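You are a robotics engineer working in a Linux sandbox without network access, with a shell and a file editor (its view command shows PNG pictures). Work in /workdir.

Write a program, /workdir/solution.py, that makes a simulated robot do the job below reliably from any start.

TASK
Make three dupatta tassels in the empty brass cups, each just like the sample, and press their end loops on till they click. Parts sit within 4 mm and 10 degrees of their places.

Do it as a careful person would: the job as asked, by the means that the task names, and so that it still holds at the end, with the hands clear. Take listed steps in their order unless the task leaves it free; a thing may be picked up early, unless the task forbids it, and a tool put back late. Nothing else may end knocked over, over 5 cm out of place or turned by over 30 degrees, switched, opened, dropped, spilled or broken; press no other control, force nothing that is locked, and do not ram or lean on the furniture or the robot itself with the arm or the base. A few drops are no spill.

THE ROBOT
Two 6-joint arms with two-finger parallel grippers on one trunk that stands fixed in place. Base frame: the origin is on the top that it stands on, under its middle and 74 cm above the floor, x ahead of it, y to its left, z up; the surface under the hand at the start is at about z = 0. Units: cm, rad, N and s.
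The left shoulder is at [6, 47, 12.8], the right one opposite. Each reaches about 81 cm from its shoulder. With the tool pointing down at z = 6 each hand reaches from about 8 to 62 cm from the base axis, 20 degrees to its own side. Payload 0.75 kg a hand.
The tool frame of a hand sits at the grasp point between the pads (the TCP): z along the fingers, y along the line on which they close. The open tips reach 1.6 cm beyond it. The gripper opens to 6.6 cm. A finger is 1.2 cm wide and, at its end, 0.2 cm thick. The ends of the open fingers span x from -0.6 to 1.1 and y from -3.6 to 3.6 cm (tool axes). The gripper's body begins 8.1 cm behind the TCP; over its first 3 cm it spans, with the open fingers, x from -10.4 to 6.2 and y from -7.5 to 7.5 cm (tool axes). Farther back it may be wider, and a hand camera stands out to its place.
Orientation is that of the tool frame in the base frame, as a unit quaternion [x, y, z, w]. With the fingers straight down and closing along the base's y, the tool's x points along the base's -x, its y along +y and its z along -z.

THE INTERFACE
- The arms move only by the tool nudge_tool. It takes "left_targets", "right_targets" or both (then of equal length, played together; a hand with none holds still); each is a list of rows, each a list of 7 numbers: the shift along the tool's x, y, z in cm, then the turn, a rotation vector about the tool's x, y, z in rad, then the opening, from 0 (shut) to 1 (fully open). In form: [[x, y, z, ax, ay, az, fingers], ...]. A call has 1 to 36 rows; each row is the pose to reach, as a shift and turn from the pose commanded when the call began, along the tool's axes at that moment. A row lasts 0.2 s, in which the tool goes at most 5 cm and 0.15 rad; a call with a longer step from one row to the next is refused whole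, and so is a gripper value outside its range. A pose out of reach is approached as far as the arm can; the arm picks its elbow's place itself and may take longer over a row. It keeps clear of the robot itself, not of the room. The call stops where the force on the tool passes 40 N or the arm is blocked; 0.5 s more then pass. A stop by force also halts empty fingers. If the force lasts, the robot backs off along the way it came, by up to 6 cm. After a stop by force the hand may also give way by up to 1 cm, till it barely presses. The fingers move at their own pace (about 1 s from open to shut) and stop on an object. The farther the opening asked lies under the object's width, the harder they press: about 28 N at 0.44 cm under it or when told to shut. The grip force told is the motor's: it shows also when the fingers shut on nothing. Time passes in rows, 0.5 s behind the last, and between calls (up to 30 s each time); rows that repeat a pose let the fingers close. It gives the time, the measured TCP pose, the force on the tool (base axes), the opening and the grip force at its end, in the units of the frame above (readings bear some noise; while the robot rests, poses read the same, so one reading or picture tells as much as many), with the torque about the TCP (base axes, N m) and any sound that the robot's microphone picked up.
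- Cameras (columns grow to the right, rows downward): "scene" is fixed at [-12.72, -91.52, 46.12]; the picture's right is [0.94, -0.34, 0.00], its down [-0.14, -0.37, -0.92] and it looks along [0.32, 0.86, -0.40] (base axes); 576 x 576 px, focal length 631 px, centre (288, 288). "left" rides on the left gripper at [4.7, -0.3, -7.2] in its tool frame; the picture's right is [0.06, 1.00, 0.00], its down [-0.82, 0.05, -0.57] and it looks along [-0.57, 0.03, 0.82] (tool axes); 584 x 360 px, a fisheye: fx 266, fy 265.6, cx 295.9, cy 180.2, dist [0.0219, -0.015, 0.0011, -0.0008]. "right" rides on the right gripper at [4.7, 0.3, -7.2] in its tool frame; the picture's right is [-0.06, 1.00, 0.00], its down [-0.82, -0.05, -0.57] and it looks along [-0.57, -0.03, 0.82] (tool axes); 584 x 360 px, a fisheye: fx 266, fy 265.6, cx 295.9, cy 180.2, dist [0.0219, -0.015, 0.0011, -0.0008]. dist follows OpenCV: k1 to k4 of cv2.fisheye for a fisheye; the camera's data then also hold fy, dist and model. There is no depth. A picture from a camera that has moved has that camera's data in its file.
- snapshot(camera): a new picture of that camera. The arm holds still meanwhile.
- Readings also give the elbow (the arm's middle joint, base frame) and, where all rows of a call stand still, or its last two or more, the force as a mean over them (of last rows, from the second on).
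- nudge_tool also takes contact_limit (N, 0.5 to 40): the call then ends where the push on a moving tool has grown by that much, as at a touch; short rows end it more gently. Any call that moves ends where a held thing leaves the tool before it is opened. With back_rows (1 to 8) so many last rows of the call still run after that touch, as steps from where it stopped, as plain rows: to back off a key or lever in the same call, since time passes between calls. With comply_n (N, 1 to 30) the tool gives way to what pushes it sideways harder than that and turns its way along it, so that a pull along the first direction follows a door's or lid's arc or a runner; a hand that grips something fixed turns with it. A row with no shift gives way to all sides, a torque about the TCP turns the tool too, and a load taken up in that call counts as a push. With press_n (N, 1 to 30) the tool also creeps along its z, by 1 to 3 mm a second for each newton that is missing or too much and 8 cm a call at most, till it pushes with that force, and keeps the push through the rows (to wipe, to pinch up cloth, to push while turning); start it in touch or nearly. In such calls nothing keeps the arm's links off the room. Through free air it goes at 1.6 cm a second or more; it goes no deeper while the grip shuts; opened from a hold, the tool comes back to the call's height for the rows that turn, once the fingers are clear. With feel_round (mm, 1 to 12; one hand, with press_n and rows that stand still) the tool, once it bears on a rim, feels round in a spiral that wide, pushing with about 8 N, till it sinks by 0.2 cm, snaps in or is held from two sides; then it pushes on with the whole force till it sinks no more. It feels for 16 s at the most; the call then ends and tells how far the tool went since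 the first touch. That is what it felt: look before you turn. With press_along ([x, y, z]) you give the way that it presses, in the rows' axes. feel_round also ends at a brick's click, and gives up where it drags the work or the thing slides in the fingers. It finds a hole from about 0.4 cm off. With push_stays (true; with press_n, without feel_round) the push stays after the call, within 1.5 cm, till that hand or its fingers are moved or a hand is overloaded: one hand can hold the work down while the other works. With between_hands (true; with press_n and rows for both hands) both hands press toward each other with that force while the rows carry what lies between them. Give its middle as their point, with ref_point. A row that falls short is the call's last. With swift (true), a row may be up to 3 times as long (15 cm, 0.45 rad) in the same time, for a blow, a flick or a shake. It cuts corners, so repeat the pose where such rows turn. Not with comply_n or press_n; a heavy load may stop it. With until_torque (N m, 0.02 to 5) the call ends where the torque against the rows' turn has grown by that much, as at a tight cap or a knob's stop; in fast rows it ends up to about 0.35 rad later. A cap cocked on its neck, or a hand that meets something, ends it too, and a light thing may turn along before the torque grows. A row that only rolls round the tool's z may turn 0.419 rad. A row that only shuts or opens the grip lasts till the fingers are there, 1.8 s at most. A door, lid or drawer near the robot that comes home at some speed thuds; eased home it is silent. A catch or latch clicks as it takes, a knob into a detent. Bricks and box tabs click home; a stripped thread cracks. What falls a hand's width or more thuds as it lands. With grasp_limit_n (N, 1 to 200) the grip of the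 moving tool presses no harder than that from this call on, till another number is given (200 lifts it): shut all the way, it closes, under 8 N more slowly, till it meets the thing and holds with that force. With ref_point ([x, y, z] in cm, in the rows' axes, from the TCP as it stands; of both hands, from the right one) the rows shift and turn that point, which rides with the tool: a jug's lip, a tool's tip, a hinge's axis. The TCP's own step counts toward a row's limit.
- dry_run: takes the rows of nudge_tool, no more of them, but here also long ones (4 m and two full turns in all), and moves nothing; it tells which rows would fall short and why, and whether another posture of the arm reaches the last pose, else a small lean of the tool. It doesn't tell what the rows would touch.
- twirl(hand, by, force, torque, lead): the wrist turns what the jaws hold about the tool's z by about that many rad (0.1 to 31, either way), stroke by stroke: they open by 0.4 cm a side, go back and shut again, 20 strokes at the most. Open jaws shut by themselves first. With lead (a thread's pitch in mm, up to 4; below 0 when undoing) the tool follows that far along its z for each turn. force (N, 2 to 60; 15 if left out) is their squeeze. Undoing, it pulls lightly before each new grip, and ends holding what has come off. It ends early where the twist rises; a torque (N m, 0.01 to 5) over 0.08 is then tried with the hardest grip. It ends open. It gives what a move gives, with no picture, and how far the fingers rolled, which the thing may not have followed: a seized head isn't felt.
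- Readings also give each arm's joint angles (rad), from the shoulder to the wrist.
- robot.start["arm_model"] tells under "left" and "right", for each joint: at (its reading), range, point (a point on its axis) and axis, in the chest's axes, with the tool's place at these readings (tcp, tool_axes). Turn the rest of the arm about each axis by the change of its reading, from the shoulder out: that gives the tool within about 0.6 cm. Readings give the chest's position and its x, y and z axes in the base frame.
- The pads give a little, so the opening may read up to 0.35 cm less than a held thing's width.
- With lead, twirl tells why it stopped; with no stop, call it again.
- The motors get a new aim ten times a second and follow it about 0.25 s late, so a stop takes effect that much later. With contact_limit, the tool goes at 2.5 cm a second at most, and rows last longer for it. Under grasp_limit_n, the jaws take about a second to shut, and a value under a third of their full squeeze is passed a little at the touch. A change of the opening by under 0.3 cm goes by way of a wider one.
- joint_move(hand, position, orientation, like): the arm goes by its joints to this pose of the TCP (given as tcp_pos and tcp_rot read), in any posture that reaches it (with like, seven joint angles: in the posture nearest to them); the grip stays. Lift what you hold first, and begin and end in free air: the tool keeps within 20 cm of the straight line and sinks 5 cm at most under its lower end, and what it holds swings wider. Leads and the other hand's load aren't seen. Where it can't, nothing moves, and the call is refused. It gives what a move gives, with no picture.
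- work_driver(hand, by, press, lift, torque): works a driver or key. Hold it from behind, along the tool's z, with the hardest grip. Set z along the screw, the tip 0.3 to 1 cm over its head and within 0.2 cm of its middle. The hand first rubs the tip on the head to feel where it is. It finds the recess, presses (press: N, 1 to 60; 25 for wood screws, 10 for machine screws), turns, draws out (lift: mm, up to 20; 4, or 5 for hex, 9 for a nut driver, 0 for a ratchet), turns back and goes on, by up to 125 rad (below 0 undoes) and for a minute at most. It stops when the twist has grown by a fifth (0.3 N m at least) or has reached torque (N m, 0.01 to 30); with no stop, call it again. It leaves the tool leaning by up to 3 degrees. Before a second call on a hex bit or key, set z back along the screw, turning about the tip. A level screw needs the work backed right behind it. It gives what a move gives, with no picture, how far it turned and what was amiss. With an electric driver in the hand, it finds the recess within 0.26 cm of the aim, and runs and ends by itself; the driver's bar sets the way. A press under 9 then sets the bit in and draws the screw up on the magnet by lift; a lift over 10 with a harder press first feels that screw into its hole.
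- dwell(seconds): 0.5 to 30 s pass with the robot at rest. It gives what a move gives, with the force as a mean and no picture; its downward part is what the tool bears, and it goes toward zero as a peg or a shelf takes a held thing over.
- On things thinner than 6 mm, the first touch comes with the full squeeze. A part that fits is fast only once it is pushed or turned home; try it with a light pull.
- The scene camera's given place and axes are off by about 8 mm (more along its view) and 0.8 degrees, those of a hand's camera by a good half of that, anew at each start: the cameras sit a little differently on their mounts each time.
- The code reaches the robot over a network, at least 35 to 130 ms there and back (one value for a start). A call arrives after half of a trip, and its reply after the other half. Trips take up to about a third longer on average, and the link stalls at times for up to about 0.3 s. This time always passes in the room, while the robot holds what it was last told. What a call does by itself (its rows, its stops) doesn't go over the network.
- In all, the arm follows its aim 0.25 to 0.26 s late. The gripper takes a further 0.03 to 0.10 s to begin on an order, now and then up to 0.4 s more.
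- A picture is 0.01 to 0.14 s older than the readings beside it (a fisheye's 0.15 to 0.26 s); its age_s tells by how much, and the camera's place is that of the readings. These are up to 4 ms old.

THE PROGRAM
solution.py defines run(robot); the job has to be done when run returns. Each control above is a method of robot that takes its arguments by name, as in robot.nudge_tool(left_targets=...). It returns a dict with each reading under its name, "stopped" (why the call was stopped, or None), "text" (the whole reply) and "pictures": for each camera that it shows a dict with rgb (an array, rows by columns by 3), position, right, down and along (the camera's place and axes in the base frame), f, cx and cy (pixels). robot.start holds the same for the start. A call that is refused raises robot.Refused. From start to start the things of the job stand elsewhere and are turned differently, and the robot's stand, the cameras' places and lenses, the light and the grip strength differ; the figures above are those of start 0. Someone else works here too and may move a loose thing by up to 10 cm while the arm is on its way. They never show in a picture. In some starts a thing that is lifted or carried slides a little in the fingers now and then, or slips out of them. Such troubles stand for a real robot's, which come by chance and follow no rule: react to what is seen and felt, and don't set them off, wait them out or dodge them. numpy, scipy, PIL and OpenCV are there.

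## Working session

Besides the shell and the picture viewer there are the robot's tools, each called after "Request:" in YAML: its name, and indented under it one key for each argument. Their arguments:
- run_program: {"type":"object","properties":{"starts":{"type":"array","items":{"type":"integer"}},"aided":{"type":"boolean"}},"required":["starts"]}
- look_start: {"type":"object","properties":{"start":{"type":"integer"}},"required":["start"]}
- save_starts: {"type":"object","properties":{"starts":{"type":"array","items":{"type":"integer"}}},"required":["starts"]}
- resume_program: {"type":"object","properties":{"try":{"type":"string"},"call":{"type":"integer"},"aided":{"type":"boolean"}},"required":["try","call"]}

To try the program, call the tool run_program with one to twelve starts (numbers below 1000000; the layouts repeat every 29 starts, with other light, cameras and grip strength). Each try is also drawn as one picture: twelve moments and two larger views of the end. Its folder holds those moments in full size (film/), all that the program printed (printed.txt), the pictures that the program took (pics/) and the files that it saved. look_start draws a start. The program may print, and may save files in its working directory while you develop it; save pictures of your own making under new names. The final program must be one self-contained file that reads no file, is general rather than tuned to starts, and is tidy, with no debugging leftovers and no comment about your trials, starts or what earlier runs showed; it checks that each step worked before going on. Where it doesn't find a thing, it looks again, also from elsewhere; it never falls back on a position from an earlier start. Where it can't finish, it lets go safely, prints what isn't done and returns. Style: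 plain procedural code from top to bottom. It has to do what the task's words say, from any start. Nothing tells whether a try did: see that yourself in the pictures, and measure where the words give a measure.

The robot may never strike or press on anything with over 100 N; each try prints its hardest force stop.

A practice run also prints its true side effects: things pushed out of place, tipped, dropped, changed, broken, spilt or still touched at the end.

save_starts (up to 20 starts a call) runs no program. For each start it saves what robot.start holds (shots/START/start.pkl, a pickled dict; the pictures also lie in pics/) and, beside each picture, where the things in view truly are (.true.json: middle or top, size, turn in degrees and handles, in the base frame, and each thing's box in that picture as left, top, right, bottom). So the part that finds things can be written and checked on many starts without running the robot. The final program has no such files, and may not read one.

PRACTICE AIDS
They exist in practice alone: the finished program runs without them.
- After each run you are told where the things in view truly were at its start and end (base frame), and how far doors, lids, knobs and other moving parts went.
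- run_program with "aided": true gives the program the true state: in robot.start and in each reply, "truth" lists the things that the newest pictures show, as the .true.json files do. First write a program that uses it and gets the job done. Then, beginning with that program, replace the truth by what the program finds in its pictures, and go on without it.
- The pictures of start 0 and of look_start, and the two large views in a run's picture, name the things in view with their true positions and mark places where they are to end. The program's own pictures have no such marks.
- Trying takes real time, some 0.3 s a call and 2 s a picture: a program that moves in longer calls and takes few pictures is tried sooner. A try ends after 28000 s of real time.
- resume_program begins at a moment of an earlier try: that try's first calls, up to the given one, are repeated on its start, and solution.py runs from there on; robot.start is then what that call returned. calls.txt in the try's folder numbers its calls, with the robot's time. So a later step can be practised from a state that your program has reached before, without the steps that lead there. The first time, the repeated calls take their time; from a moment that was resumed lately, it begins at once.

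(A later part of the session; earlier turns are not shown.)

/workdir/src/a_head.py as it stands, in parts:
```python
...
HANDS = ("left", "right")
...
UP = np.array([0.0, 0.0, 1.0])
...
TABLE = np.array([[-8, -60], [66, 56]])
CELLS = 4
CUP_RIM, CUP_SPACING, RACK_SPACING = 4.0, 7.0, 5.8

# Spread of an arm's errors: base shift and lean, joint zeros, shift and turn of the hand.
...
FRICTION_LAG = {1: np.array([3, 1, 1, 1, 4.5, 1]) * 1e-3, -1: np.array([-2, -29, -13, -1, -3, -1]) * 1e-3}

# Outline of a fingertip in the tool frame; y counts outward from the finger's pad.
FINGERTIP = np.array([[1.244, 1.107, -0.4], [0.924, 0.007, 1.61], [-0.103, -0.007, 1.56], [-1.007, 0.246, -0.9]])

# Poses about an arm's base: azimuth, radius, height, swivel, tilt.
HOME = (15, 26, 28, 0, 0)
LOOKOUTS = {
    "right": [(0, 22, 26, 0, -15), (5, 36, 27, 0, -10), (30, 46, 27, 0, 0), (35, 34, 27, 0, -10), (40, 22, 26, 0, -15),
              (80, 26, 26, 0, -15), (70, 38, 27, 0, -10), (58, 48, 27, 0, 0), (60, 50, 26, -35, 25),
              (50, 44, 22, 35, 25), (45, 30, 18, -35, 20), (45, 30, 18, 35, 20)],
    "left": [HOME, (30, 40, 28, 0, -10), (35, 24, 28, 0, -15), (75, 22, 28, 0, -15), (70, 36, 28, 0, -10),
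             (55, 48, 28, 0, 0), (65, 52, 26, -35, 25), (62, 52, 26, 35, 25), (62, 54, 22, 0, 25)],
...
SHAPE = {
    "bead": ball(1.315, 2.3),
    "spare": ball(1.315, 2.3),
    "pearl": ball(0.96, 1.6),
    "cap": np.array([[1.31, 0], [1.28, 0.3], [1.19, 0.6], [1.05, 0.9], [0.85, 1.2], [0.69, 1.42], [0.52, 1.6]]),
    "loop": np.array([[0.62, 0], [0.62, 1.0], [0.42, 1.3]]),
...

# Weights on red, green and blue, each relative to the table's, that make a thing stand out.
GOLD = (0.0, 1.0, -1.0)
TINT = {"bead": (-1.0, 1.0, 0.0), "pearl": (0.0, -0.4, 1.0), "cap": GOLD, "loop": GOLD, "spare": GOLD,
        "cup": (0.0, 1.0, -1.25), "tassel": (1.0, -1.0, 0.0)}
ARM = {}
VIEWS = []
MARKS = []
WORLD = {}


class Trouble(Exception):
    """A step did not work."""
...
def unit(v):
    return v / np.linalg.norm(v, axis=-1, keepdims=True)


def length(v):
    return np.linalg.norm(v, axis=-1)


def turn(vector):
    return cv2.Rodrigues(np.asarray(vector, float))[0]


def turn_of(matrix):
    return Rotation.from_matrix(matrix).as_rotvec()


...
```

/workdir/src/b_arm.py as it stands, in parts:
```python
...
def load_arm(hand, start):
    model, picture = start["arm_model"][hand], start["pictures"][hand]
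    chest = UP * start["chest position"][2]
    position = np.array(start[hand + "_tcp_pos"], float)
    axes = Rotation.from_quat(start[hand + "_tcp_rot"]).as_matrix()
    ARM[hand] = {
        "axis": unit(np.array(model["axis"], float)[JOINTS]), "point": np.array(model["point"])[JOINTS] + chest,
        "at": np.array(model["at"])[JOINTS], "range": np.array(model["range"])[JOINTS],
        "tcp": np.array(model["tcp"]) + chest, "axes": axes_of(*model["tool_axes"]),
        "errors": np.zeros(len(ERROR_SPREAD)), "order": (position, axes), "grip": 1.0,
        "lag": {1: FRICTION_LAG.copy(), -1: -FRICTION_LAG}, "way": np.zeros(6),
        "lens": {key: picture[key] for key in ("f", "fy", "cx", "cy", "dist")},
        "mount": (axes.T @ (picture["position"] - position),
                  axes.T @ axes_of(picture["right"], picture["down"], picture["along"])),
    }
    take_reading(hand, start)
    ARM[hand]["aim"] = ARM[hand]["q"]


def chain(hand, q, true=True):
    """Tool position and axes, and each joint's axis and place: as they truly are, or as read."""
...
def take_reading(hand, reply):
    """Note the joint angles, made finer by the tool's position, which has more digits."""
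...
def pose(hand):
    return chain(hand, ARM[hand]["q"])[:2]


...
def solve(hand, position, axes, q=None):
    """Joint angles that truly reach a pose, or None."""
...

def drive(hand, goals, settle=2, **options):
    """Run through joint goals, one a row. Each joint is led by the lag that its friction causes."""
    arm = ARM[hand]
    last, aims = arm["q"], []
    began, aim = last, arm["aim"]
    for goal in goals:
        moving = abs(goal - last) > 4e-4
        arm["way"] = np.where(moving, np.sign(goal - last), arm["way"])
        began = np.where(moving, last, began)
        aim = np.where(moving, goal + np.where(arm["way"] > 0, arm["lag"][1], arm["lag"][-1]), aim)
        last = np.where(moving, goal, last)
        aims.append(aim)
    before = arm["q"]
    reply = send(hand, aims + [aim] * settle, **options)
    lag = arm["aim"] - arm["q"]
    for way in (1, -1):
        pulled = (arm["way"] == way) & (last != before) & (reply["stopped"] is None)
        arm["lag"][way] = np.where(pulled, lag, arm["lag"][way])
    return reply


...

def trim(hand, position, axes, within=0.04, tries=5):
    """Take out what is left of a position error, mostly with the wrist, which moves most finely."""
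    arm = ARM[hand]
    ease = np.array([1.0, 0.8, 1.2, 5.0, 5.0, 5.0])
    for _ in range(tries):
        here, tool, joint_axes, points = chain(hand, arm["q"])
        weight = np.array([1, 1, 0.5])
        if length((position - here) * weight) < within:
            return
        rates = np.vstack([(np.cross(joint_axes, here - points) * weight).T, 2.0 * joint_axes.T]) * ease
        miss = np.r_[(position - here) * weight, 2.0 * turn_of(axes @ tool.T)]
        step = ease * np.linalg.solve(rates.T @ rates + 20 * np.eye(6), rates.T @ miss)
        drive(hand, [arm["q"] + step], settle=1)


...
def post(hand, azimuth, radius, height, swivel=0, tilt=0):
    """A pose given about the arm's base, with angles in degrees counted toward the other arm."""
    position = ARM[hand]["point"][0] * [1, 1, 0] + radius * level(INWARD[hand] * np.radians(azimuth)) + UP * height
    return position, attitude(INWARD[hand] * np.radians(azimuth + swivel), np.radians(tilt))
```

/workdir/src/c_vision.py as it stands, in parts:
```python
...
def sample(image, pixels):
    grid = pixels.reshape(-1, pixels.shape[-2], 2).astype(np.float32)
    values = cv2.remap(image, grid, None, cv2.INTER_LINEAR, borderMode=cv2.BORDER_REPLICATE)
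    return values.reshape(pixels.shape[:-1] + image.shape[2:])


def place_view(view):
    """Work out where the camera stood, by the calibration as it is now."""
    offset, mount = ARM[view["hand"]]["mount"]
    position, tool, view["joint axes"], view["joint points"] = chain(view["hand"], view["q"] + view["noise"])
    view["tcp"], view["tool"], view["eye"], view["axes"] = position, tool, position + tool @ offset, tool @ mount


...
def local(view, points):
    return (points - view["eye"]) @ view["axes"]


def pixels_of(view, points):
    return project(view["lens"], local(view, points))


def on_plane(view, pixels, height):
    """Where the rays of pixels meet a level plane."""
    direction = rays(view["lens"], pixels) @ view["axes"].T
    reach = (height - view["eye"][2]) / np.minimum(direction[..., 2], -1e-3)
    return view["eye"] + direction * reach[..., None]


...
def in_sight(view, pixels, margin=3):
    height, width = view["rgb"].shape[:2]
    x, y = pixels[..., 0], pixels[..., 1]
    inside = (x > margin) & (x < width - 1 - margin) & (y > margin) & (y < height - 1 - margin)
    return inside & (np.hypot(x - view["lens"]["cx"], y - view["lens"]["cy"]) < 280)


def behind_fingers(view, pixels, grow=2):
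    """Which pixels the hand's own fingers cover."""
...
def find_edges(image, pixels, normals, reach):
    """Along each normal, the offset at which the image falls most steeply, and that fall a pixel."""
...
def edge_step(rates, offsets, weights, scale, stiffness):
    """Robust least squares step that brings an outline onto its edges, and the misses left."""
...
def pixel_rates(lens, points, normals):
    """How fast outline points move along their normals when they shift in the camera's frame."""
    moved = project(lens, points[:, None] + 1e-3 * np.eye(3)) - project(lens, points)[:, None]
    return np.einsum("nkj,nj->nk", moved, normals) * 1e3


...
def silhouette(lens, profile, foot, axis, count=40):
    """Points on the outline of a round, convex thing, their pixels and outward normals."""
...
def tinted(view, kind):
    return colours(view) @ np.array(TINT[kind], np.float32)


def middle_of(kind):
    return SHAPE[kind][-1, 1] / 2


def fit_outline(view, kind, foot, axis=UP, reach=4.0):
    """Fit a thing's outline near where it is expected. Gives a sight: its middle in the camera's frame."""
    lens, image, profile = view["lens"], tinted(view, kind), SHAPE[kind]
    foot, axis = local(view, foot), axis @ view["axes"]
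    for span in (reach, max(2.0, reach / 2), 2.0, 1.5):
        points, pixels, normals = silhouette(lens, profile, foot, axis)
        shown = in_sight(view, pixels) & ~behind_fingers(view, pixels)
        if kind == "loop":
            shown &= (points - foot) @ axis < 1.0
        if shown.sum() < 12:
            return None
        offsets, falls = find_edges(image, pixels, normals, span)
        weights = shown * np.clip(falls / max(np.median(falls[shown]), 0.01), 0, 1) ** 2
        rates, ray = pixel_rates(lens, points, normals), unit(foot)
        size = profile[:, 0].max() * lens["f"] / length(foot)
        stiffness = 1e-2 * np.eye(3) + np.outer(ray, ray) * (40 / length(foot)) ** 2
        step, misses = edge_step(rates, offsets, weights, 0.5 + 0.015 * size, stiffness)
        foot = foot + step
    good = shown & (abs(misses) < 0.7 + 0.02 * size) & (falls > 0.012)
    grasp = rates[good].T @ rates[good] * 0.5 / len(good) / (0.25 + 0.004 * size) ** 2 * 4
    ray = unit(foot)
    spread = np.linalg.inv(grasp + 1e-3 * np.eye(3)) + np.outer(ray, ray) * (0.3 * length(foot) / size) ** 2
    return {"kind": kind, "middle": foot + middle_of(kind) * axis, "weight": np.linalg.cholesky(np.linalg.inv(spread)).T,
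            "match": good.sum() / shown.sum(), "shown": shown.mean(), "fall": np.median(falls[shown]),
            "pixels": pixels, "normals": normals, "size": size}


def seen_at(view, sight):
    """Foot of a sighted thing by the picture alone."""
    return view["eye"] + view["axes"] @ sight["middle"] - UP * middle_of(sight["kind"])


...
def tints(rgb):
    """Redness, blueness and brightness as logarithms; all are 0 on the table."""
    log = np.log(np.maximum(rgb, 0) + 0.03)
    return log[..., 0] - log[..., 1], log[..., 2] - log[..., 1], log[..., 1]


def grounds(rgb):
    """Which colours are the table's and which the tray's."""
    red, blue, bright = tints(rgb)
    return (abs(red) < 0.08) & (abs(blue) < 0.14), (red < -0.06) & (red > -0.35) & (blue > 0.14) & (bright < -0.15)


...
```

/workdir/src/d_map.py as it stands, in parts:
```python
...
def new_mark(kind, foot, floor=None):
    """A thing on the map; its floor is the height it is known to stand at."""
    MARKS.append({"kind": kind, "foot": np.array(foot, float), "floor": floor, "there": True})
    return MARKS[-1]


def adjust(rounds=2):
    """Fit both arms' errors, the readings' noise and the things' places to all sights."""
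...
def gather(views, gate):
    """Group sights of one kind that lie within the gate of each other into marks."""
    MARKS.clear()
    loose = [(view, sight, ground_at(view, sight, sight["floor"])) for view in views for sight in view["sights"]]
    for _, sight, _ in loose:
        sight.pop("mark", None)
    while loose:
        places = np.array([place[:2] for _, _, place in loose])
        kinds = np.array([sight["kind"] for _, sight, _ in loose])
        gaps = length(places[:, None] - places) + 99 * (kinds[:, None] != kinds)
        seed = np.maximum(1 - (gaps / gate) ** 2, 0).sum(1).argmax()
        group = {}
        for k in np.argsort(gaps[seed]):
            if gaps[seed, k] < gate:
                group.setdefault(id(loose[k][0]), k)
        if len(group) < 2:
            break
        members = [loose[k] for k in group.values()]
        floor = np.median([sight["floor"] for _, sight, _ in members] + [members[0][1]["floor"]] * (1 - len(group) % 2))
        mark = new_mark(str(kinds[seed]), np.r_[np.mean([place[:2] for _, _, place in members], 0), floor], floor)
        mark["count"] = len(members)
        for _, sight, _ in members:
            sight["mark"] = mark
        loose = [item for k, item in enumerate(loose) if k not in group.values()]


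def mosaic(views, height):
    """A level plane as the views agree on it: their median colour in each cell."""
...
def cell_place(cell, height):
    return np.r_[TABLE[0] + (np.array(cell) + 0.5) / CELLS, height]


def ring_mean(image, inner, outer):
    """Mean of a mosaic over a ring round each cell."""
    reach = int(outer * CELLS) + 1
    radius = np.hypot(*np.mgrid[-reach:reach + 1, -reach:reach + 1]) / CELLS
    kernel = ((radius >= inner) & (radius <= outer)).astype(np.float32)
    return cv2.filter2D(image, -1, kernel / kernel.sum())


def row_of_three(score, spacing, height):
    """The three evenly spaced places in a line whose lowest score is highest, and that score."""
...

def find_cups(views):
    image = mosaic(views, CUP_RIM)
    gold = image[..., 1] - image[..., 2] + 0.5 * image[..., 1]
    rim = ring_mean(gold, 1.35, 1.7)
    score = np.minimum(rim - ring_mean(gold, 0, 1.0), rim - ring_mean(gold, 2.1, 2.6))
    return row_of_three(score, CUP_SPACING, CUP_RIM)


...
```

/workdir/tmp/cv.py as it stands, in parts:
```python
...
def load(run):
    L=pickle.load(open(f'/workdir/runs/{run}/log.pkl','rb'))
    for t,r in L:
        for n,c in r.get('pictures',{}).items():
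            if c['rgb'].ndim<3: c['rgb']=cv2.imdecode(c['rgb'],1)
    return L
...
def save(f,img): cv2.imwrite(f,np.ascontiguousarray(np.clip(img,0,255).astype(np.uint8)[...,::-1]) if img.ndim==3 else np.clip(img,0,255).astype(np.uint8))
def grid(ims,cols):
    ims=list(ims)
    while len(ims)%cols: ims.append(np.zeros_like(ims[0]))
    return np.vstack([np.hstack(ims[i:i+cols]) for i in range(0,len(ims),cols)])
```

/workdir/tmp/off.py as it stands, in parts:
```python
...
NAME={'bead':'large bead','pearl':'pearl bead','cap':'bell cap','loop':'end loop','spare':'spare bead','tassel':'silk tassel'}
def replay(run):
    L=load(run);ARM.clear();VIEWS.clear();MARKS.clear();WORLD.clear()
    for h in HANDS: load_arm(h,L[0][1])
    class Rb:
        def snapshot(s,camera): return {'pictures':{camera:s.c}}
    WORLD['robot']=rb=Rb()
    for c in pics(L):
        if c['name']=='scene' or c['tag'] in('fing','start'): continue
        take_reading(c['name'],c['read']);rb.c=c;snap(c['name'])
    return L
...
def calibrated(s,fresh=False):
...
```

```bash
cd /workdir; python3 - <<'E'
s=open('src/a_head.py').read()
s=s.replace('''CUP_RIM, CUP_SPACING, RACK_SPACING = 4.0, 7.0, 5.8
''','''CUP_FLOOR, CUP_RIM, CUP_SPACING = 1.6, 4.0, 7.0
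RACK_FLOOR, RACK_SPACING = 0.8, 5.8
PIN_TIP = 12.9
LAYERS = ("tassel", "cap", "bead", "pearl", "loop")
SEAT = {"tassel": 1.6, "cap": 8.4, "bead": 10.0, "pearl": 12.3, "loop": 13.9}
TALL = {"tassel": PIN_TIP, "cap": 1.6, "bead": 2.3, "spare": 2.3, "pearl": 1.6, "loop": 2.6}

# Where a part is held and where the fingertips end, both above its foot, and its width there.
HOLD = {"tassel": (5.9, 4.9, 1.95), "cap": (0.4, 0.13, 2.5), "bead": (1.15, 0.3, 2.6), "pearl": (0.8, 0.2, 1.9),
        "loop": (0.65, 0.18, 1.25)}
''')
s=s.replace('''

# Poses about an arm''','''

# Balls (x, y, z, radius) that cover a finger, and the rest of the hand with its cameras.
FINGER_BALLS = np.array([[0.6, 0.0, 1.35, 0.3], [0.1, 0.0, 1.3, 0.3], [0.3, 0.15, 0.5, 0.7], [0.2, 0.5, -0.7, 1.1],
                         [0.1, 1.1, -2.4, 1.5], [0.1, 2.0, -5.2, 2.1]])
HAND_BALLS = np.array([[0, y, -9.0, 2.2] for y in (-5, -2.5, 0, 2.5, 5)]
                      + [[4.7, 0, -7.4, 1.5], [-8.2, 0, -10.8, 2.7], [-4.5, 0, -11.8, 2.4]]
                      + [[0, 0, z, 3.5] for z in (-13, -17, -20)])

# Poses about an arm''')
s=s.replace('"pearl": (0.0, -0.4, 1.0)','"pearl": (0.0, -0.6, 1.0)')
s=s.replace("WORLD = {}\n","STACKS = []\nWORLD = {}\n")
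open('src/a_head.py','w').write(s)

s=open('src/b_arm.py').read()
s=s.replace('''"lag": {1: FRICTION_LAG.copy(), -1: -FRICTION_LAG}, "way": np.zeros(6),''','''"lag": dict(FRICTION_LAG), "way": np.zeros(6), "load": None,''')
a=s.index('def drive(');b=s.index('def trim(')
s=s[:a]+'''def drive(hand, goals, settle=2, learn=True, **options):
    """Run through joint goals, one a row. Each joint is led by the lag that its friction causes."""
    arm = ARM[hand]
    before = last = arm["q"]
    aim, aims = arm["aim"], []
    for goal in goals:
        moving = abs(goal - last) > 5e-4
        arm["way"] = np.where(moving, np.sign(goal - last), arm["way"])
        aim = np.where(moving, goal + np.where(arm["way"] > 0, arm["lag"][1], arm["lag"][-1]), aim)
        last = np.where(moving, goal, last)
        aims.append(aim)
    reply = send(hand, aims + [aim] * settle, **options)
    for way in (1, -1):
        pulled = (arm["way"] == way) & (last != before) & learn
        change = np.clip(arm["aim"] - arm["q"] - arm["lag"][way], -0.015, 0.015)
        arm["lag"][way] = arm["lag"][way] + pulled * LEARNING * change
    return reply


def send(hand, aims, **options):
    """Command joint aims as rows of tool poses."""
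    arm = ARM[hand]
    poses, waiting = [(arm["aim"], *arm["order"])], aims[::-1]
    while waiting:
        position, axes = chain(hand, waiting[-1], true=False)[:2]
        if length(position - poses[-1][1]) > 4.9 or length(turn_of(axes @ poses[-1][2].T)) > 0.147:
            waiting.append((waiting[-1] + poses[-1][0]) / 2)
        else:
            poses.append((waiting.pop(), position, axes))
    for first in range(1, len(poses), 36):
        batch = poses[first:first + 36]
        origin, axes = arm["order"]
        rows = [np.r_[axes.T @ (p - origin), turn_of(axes.T @ r), arm["grip"]].tolist() for _, p, r in batch]
        reply = WORLD["robot"].nudge_tool(**{hand + "_targets": rows}, **options)
        take_reading(hand, reply)
        arm["aim"], arm["order"] = batch[-1][0], batch[-1][1:]
        if reply["stopped"]:
            arm["aim"], arm["order"] = arm["q"], chain(hand, arm["q"], true=False)[:2]
            raise Trouble(f"the {hand} hand was stopped: {reply['stopped']}")
    return reply


def eased(count):
    t = np.linspace(0, 1, count + 1)[1:]
    return 0.4 * t + 0.6 * t * t * (3 - 2 * t)


def slide(hand, position, axes, pace=1.2, **options):
    """Move the tool along a straight line, `pace` cm a row."""
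    here, tool = pose(hand)
    twist, goals = turn_of(axes @ tool.T), [ARM[hand]["q"]]
    for t in eased(int(max(length(position - here) / pace, length(twist) / 0.08)) + 1):
        goals.append(solve(hand, here + t * (position - here), turn(t * twist) @ tool, goals[-1]))
        if goals[-1] is None:
            raise Trouble(f"the {hand} hand cannot reach {np.round(position, 1)}")
    return drive(hand, goals[1:], **options)


def joint_path(hand, stops, pace):
    """Joint goals from stop to stop, about `pace` cm a row."""
    poses = [chain(hand, q)[:2] for q in stops]
    spans = [max(length(b[0] - a[0]), 30 * length(turn_of(b[1] @ a[1].T)), 25 * abs(qb - qa).max(), 1e-3)
             for a, b, qa, qb in zip(poses, poses[1:], stops, stops[1:])]
    run = np.r_[0, np.cumsum(spans)]
    spots = eased(int(1.25 * run[-1] / pace) + 1) * run[-1]
    return np.stack([np.interp(spots, run, column) for column in np.transpose(stops)], -1)


'''+s[b:]
s=s.replace("def trim(hand, position, axes, within=0.04, tries=5):","def trim(hand, position, axes, within=0.07, tries=4):")
s=s.replace("weight = np.array([1, 1, 0.5])","weight = np.array([1, 1, 0.7])")
open('src/b_arm.py','w').write(s)
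s=open('src/a_head.py').read()
s=s.replace("\n\n# Outline of a fingertip","\nLEARNING = np.array([0.25, 0.5, 0.35, 0.15, 0.25, 0.15])\n\n# Outline of a fingertip")
open('src/a_head.py','w').write(s)

s=open('src/c_vision.py').read()
a=s.index('def fit_outline(');b=s.index('def seen_at(')
s=s[:a]+'''def fit_outline(view, kind, foot, axis=UP, reach=4.0, hidden=-1.0, lean=1e-4):
    """Fit a thing's outline near where it is expected. Gives a sight: its middle in the camera's frame.

    The thing is covered up to the height `hidden`, and its axis may be off by about the angle `lean`."""
    lens, image, profile, lift = view["lens"], tinted(view, kind), SHAPE[kind], middle_of(kind)
    middle, axis = local(view, foot + lift * axis), axis @ view["axes"]
    skipped = UNSEEN.get(kind, (99, 99))
    for span in (reach, max(2.0, reach / 2), 2.0, 1.5):
        points, pixels, normals = silhouette(lens, profile, middle - lift * axis, axis)
        height = (points - middle) @ axis + lift
        shown = in_sight(view, pixels) & (height > hidden) & ((height < skipped[0]) | (height > skipped[1]))
        shown &= ~behind_fingers(view, pixels, 1)
        if shown.sum() < 12:
            return None
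        offsets, falls = find_edges(image, pixels, normals, span)
        weights = shown * np.clip(falls / max(np.median(falls[shown]), 0.01), 0, 1) ** 2
        rates, ray = pixel_rates(lens, points, normals), unit(middle)
        size = profile[:, 0].max() * lens["f"] / length(middle)
        stiffness = np.diag([1e-2] * 3 + [lean ** -2] * 3)
        stiffness[:3, :3] += np.outer(ray, ray) * (40 / length(middle)) ** 2
        step, misses = edge_step(np.c_[rates, np.cross(points - middle, rates)], offsets, weights,
                                 0.5 + 0.015 * size, stiffness)
        middle, axis = middle + step[:3], turn(step[3:]) @ axis
    good = shown & (abs(misses) < 0.7 + 0.6 * (kind == "pearl") + 0.02 * size) & (falls > 0.012)
    grasp = rates[good].T @ rates[good] * 2 / len(good) / (0.25 + 0.004 * size) ** 2
    spread = np.linalg.inv(grasp + 1e-3 * np.eye(3)) + np.outer(ray, ray) * (0.4 * length(middle) / size) ** 2
    return {"kind": kind, "middle": middle, "axis": axis, "weight": np.linalg.cholesky(np.linalg.inv(spread)).T,
            "match": good.sum() / shown.sum(), "shown": shown.mean(), "pixels": pixels, "normals": normals,
            "size": size}


'''+s[b:]
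s+='''def find_tip(view, foot, top):
    """Where the pin of a standing tassel ends, or None. Its stack reaches up to the height `top`."""
    height = foot[2] + PIN_TIP
    across = unit(np.cross(foot - view["eye"], UP))
    sides, heights = np.arange(-2.0, 2.01, 0.025), np.arange(top, height + 2.0, 0.05)
    plane = foot * [1, 1, 0] + sides[:, None] * across + heights[:, None, None] * UP
    pixels = pixels_of(view, plane)
    strip = ndimage.uniform_filter1d(sample(tinted(view, "cap"), pixels), 7, axis=1)
    ridge = strip - np.maximum(np.roll(strip, 12, 1), np.roll(strip, -12, 1))
    ridge[~in_sight(view, pixels)] = 0
    rows, best = np.arange(len(heights)), (0, None)
    for lean in np.arange(-0.1, 0.101, 0.01):
        columns = np.arange(20, len(sides) - 20) + np.round(lean * (heights - height) / 0.025).astype(int)[:, None]
        lines = ridge[rows[:, None], np.clip(columns, 0, len(sides) - 1)]
        scores = np.cumsum(np.clip(lines, 0, 0.25) - 0.05, 0)
        end, k = np.unravel_index(scores.argmax(), scores.shape)
        if scores[end, k] > best[0]:
            best = (scores[end, k], end, columns[:, k], lean)
    if best[0] < 0.5:
        return None
    _, end, columns, lean = best
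    near = rows[max(end - 24, 0):end - 2]
    window = np.maximum(ridge[near[:, None], columns[near, None] + np.arange(-8, 9)], 0).sum(0) + 1e-6
    side = sides[columns[end]] + 0.025 * (window ** 2 @ np.arange(-8, 9)) / (window ** 2).sum()
    line = strip[rows, columns]
    fall = -ndimage.gaussian_filter1d(line, 2.0, order=1)
    end = max(end - 6, 0) + fall[max(end - 6, 0):end + 7].argmax()
    WORLD["tip debug"] = (best[0], lean, heights[end], side, strip, columns, end)
    tip = foot * [1, 1, 0] + side * across + heights[end] * UP
    return on_plane(view, pixels_of(view, tip), height + TIP_SEEN)


'''
open('src/c_vision.py','w').write(s)
s=open('src/a_head.py').read()
s=s.replace("# Weights on red",'''# Heights at which the true outline is not that of the profile: the loop's ring, the tassel's neck.
UNSEEN = {"loop": (1.0, 99), "tassel": (4.2, 6.1)}
TIP_SEEN = 0.1

# Weights on red''')
open('src/a_head.py','w').write(s)

s=open('src/d_map.py').read()
s=s.replace("    MARKS.clear()\n    loose =","    loose =")
s=s.replace('''    """Group sights of one kind that lie within the gate of each other into marks."""
''','''    """Group sights of one kind that lie within the gate of each other into marks."""
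    MARKS.clear()
''')
a=s.index('def find_cups(')
s=s[:a]+'''def sight_mark(views, mark, hidden=-1.0):
    """Tie a mark to its outline in all views that show it well."""
    for view in views:
        if length(mark["foot"] - view["eye"]) < 45:
            sight = fit_outline(view, mark["kind"], mark["foot"], reach=3 + 130 / length(mark["foot"] - view["eye"]),
                                hidden=hidden)
            if sight and sight["match"] > 0.55:
                view["sights"].append({**sight, "mark": mark})


def find_cups(views):
    """Feet of the three empty cups."""
    image = mosaic(views, CUP_RIM)
    gold = 1.5 * image[..., 1] - image[..., 2]
    rim = ring_mean(gold, 1.35, 1.7)
    score, feet = row_of_three(np.minimum(rim - ring_mean(gold, 0, 1.0), rim - ring_mean(gold, 2.1, 2.6)),
                               CUP_SPACING, CUP_FLOOR)
    if score < 0.05:
        raise Trouble("the three empty cups were not found")
    return feet


def red_columns(views):
    """How much each cell looks like a standing tassel."""
    scores = []
    for height in (4.0, 7.0):
        red = np.clip(tints(mosaic(views, height))[0], 0, 0.7)
        scores.append(ring_mean(red, 0, 0.7) - 0.7 * ring_mean(red, 2.2, 3.2))
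    return np.minimum(*scores)


def find_sample(views, red):
    """Foot of the sample: the tassel that has a large bead on it."""
    teal = np.clip(-tints(mosaic(views, SEAT["bead"] + middle_of("bead")))[0], 0, 0.7)
    score = np.minimum(red, ring_mean(teal, 0, 0.8))
    return cell_place(np.unravel_index(score.argmax(), score.shape), CUP_FLOOR)


def disc(radius):
    return cv2.getStructuringElement(cv2.MORPH_ELLIPSE, (2 * round(radius * CELLS) + 1,) * 2)


def map_clutter(views):
    """For each of a few heights, how far each cell is from clutter that high."""
    low = mosaic(views, 1.0)
    table, tray = grounds(low)
    red, blue, bright = tints(low)
    odd = (abs(red + 0.05) > 0.3) | (blue < -0.2) | (bright < -1.25)
    odd = cv2.morphologyEx(odd.astype(np.uint8), cv2.MORPH_OPEN, disc(0.5))
    for mark in MARKS:
        if mark["there"] and mark["kind"] in LAYERS[1:]:
            cv2.circle(odd, np.round((mark["foot"][:2] - TABLE[0]) * CELLS).astype(int)[::-1].tolist(), 2 * CELLS, 0, -1)
    rim = np.zeros_like(odd)
    patches = cv2.findContours(cv2.morphologyEx(tray.astype(np.uint8), cv2.MORPH_OPEN, disc(1.0)),
                               cv2.RETR_EXTERNAL, cv2.CHAIN_APPROX_SIMPLE)[0]
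    if patches:
        corners = cv2.boxPoints(cv2.minAreaRect(max(patches, key=cv2.contourArea)))
        cv2.polylines(rim, [np.round(corners).astype(np.int32)], True, 1, 2)
    table, tray = grounds(cv2.GaussianBlur(mosaic(views, 8.0), (0, 0), 1))
    bulky = cv2.morphologyEx((~table & ~tray).astype(np.uint8), cv2.MORPH_CLOSE, disc(1.0))
    bulky = cv2.morphologyEx(bulky, cv2.MORPH_OPEN, disc(5.0))
    masks = {1.3: rim, 2.8: odd, 9.5: bulky, 16.5: cv2.erode(bulky, disc(3.0))}
    return {top: cv2.distanceTransform(1 - mask, cv2.DIST_L2, 5) / CELLS for top, mask in masks.items()}


'''
open('src/d_map.py','w').write(s)
E
cat > tmp/t2.py <<'E'
from off import *
ims=[]
for s in sys.argv[1:]:
    T,g=calibrated(s,True)
    print(s,' '.join(f"{m['kind']}:{m['count']}" for m in MARKS))
    C=map_clutter(VIEWS);im=mosaic(VIEWS,1.)*150
    for (top,d),c in zip(C.items(),((255,0,255),(255,0,0),(0,255,0),(0,0,255))): im[(d>0)&(d<.3)]=c
    ims.append(im[::-1,::-1])
    for f in find_cups(VIEWS):
        m=new_mark('cup',f,CUP_FLOOR);sight_mark(VIEWS,m)
    R=red_columns(VIEWS)
    for f in row_of_three(R,5.8,.8)[1]:
        m=new_mark('tassel',f,.8);sight_mark(VIEWS,m,2.2)
    adjust(3)
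    X=np.array([t['centre'] for t in T if t['name']=='silk tassel'])
    for m in MARKS[-6:]:
        S=[x for v in VIEWS for x in v['sights'] if x.get('mark') is m]
        print('  ',m['kind'],len(S),m['foot'] if m['kind']=='cup' else (m['foot']-g-X[length(X-m['foot']).argmin()])[:2],np.median([x['miss'] for x in S]).round(1),end='')
    print()
save('a.png',grid(ims,3))
E
cd tmp; rm a.png; time python3 t2.py 0 2 5 6 7 11 15 22
```

```text
0 bead:15 bead:13 spare:10 cap:10 cap:10 cap:8 bead:7 loop:6 pearl:6 loop:5 pearl:5 loop:4
   cup 13 [27.72 -7.21  1.62] 1.2   cup 7 [27.71 -0.16  1.62] 1.3   cup 9 [27.67  6.85  1.64] 1.4   tassel 2 [-0.07  0.22] 0.4   tassel 2 [-0.07  0.19] 0.4   tassel 2 [-0.13  0.17] 0.4
2 bead:16 cap:16 spare:12 bead:12 cap:11 cap:11 loop:11 pearl:11 pearl:10 loop:8 loop:7 bead:5 pearl:4 cap:2
   cup 11 [32.9  -2.56  1.64] 1.8   cup 9 [32.99  4.45  1.64] 1.9   cup 10 [33.09 11.41  1.63] 1.4   tassel 4 [ 0.64 -0.18] 0.5   tassel 4 [ 0.77 -0.09] 0.5   tassel 3 [ 0.88 -0.09] 0.4
5 cap:20 cap:14 bead:11 bead:11 pearl:11 loop:10 loop:10 spare:9 loop:9 cap:5 bead:5 pearl:5 cap:4 pearl:4 pearl:3
   cup 7 [27.62  2.59  1.62] 1.3   cup 7 [27.61  9.57  1.62] 1.4   cup 7 [27.68 16.6   1.64] 1.2   tassel 2 [0.26 0.12] 0.2   tassel 2 [0.32 0.06] 0.3   tassel 2 [0.28 0.02] 0.4
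6 loop:13 pearl:13 bead:12 spare:12 cap:12 cap:9 bead:9 loop:9 pearl:8 loop:8 bead:7 pearl:7 cap:6 cap:4 cap:2
   cup 10 [36.86  2.94  1.62] 1.4   cup 9 [36.87 10.01  1.61] 1.1   cup 7 [36.84 17.06  1.61] 1.0   tassel 3 [0.02 0.08] 0.6   tassel 2 [0.08 0.17] 0.6   tassel 2 [0.07 0.14] 0.6
7 cap:13 loop:13 loop:12 pearl:12 bead:11 spare:10 bead:10 bead:8 cap:7 pearl:7 cap:6 pearl:6 loop:3 pearl:2
   cup 11 [ 32.12 -12.4    1.65] 1.1   cup 13 [32.16 -5.37  1.62] 1.2   cup 11 [32.17  1.66  1.63] 1.2   tassel 7 [0.14 0.14] 0.8   tassel 5 [0.23 0.2 ] 0.8   tassel 3 [0.24 0.25] 0.4
11 cap:18 bead:12 pearl:11 pearl:11 spare:10 cap:10 loop:9 cap:8 loop:7 loop:7 bead:6 bead:4 pearl:2
   cup 10 [37.73 -6.93  1.63] 1.4   cup 11 [37.71  0.08  1.62] 0.8   cup 8 [37.74  7.14  1.63] 1.5   tassel 5 [0.16 0.11] 0.7   tassel 4 [0.15 0.13] 0.5   tassel 2 [0.14 0.11] 0.2
15 bead:15 bead:15 pearl:14 pearl:13 loop:12 loop:11 loop:10 bead:9 cap:9 spare:9 cap:8 cap:5 cap:5 pearl:5 cap:2 cap:2
   cup 9 [38.18  2.19  1.63] 1.2   cup 7 [38.3   9.22  1.62] 1.2   cup 9 [38.38 16.18  1.63] 1.4   tassel 5 [0.56 0.15] 0.7   tassel 5 [0.66 0.13] 0.4   tassel 1 [0.69 0.15] 0.1
22 bead:14 cap:13 loop:12 pearl:12 bead:12 cap:12 cap:11 spare:11 pearl:11 bead:10 loop:9 pearl:8 loop:7 cap:5 cap:2 pearl:2
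   cup 10 [32.67  3.03  1.63] 1.1   cup 10 [32.66 10.06  1.61] 1.6   cup 7 [32.61 17.06  1.64] 1.3   tassel 4 [0.05 0.09] 0.4   tassel 4 [0.06 0.1 ] 0.3   tassel 3 [0.04 0.11] 0.3
real	2m23.131s
user	1m53.164s
sys	0m13.348s
```

View /workdir/tmp/a.png

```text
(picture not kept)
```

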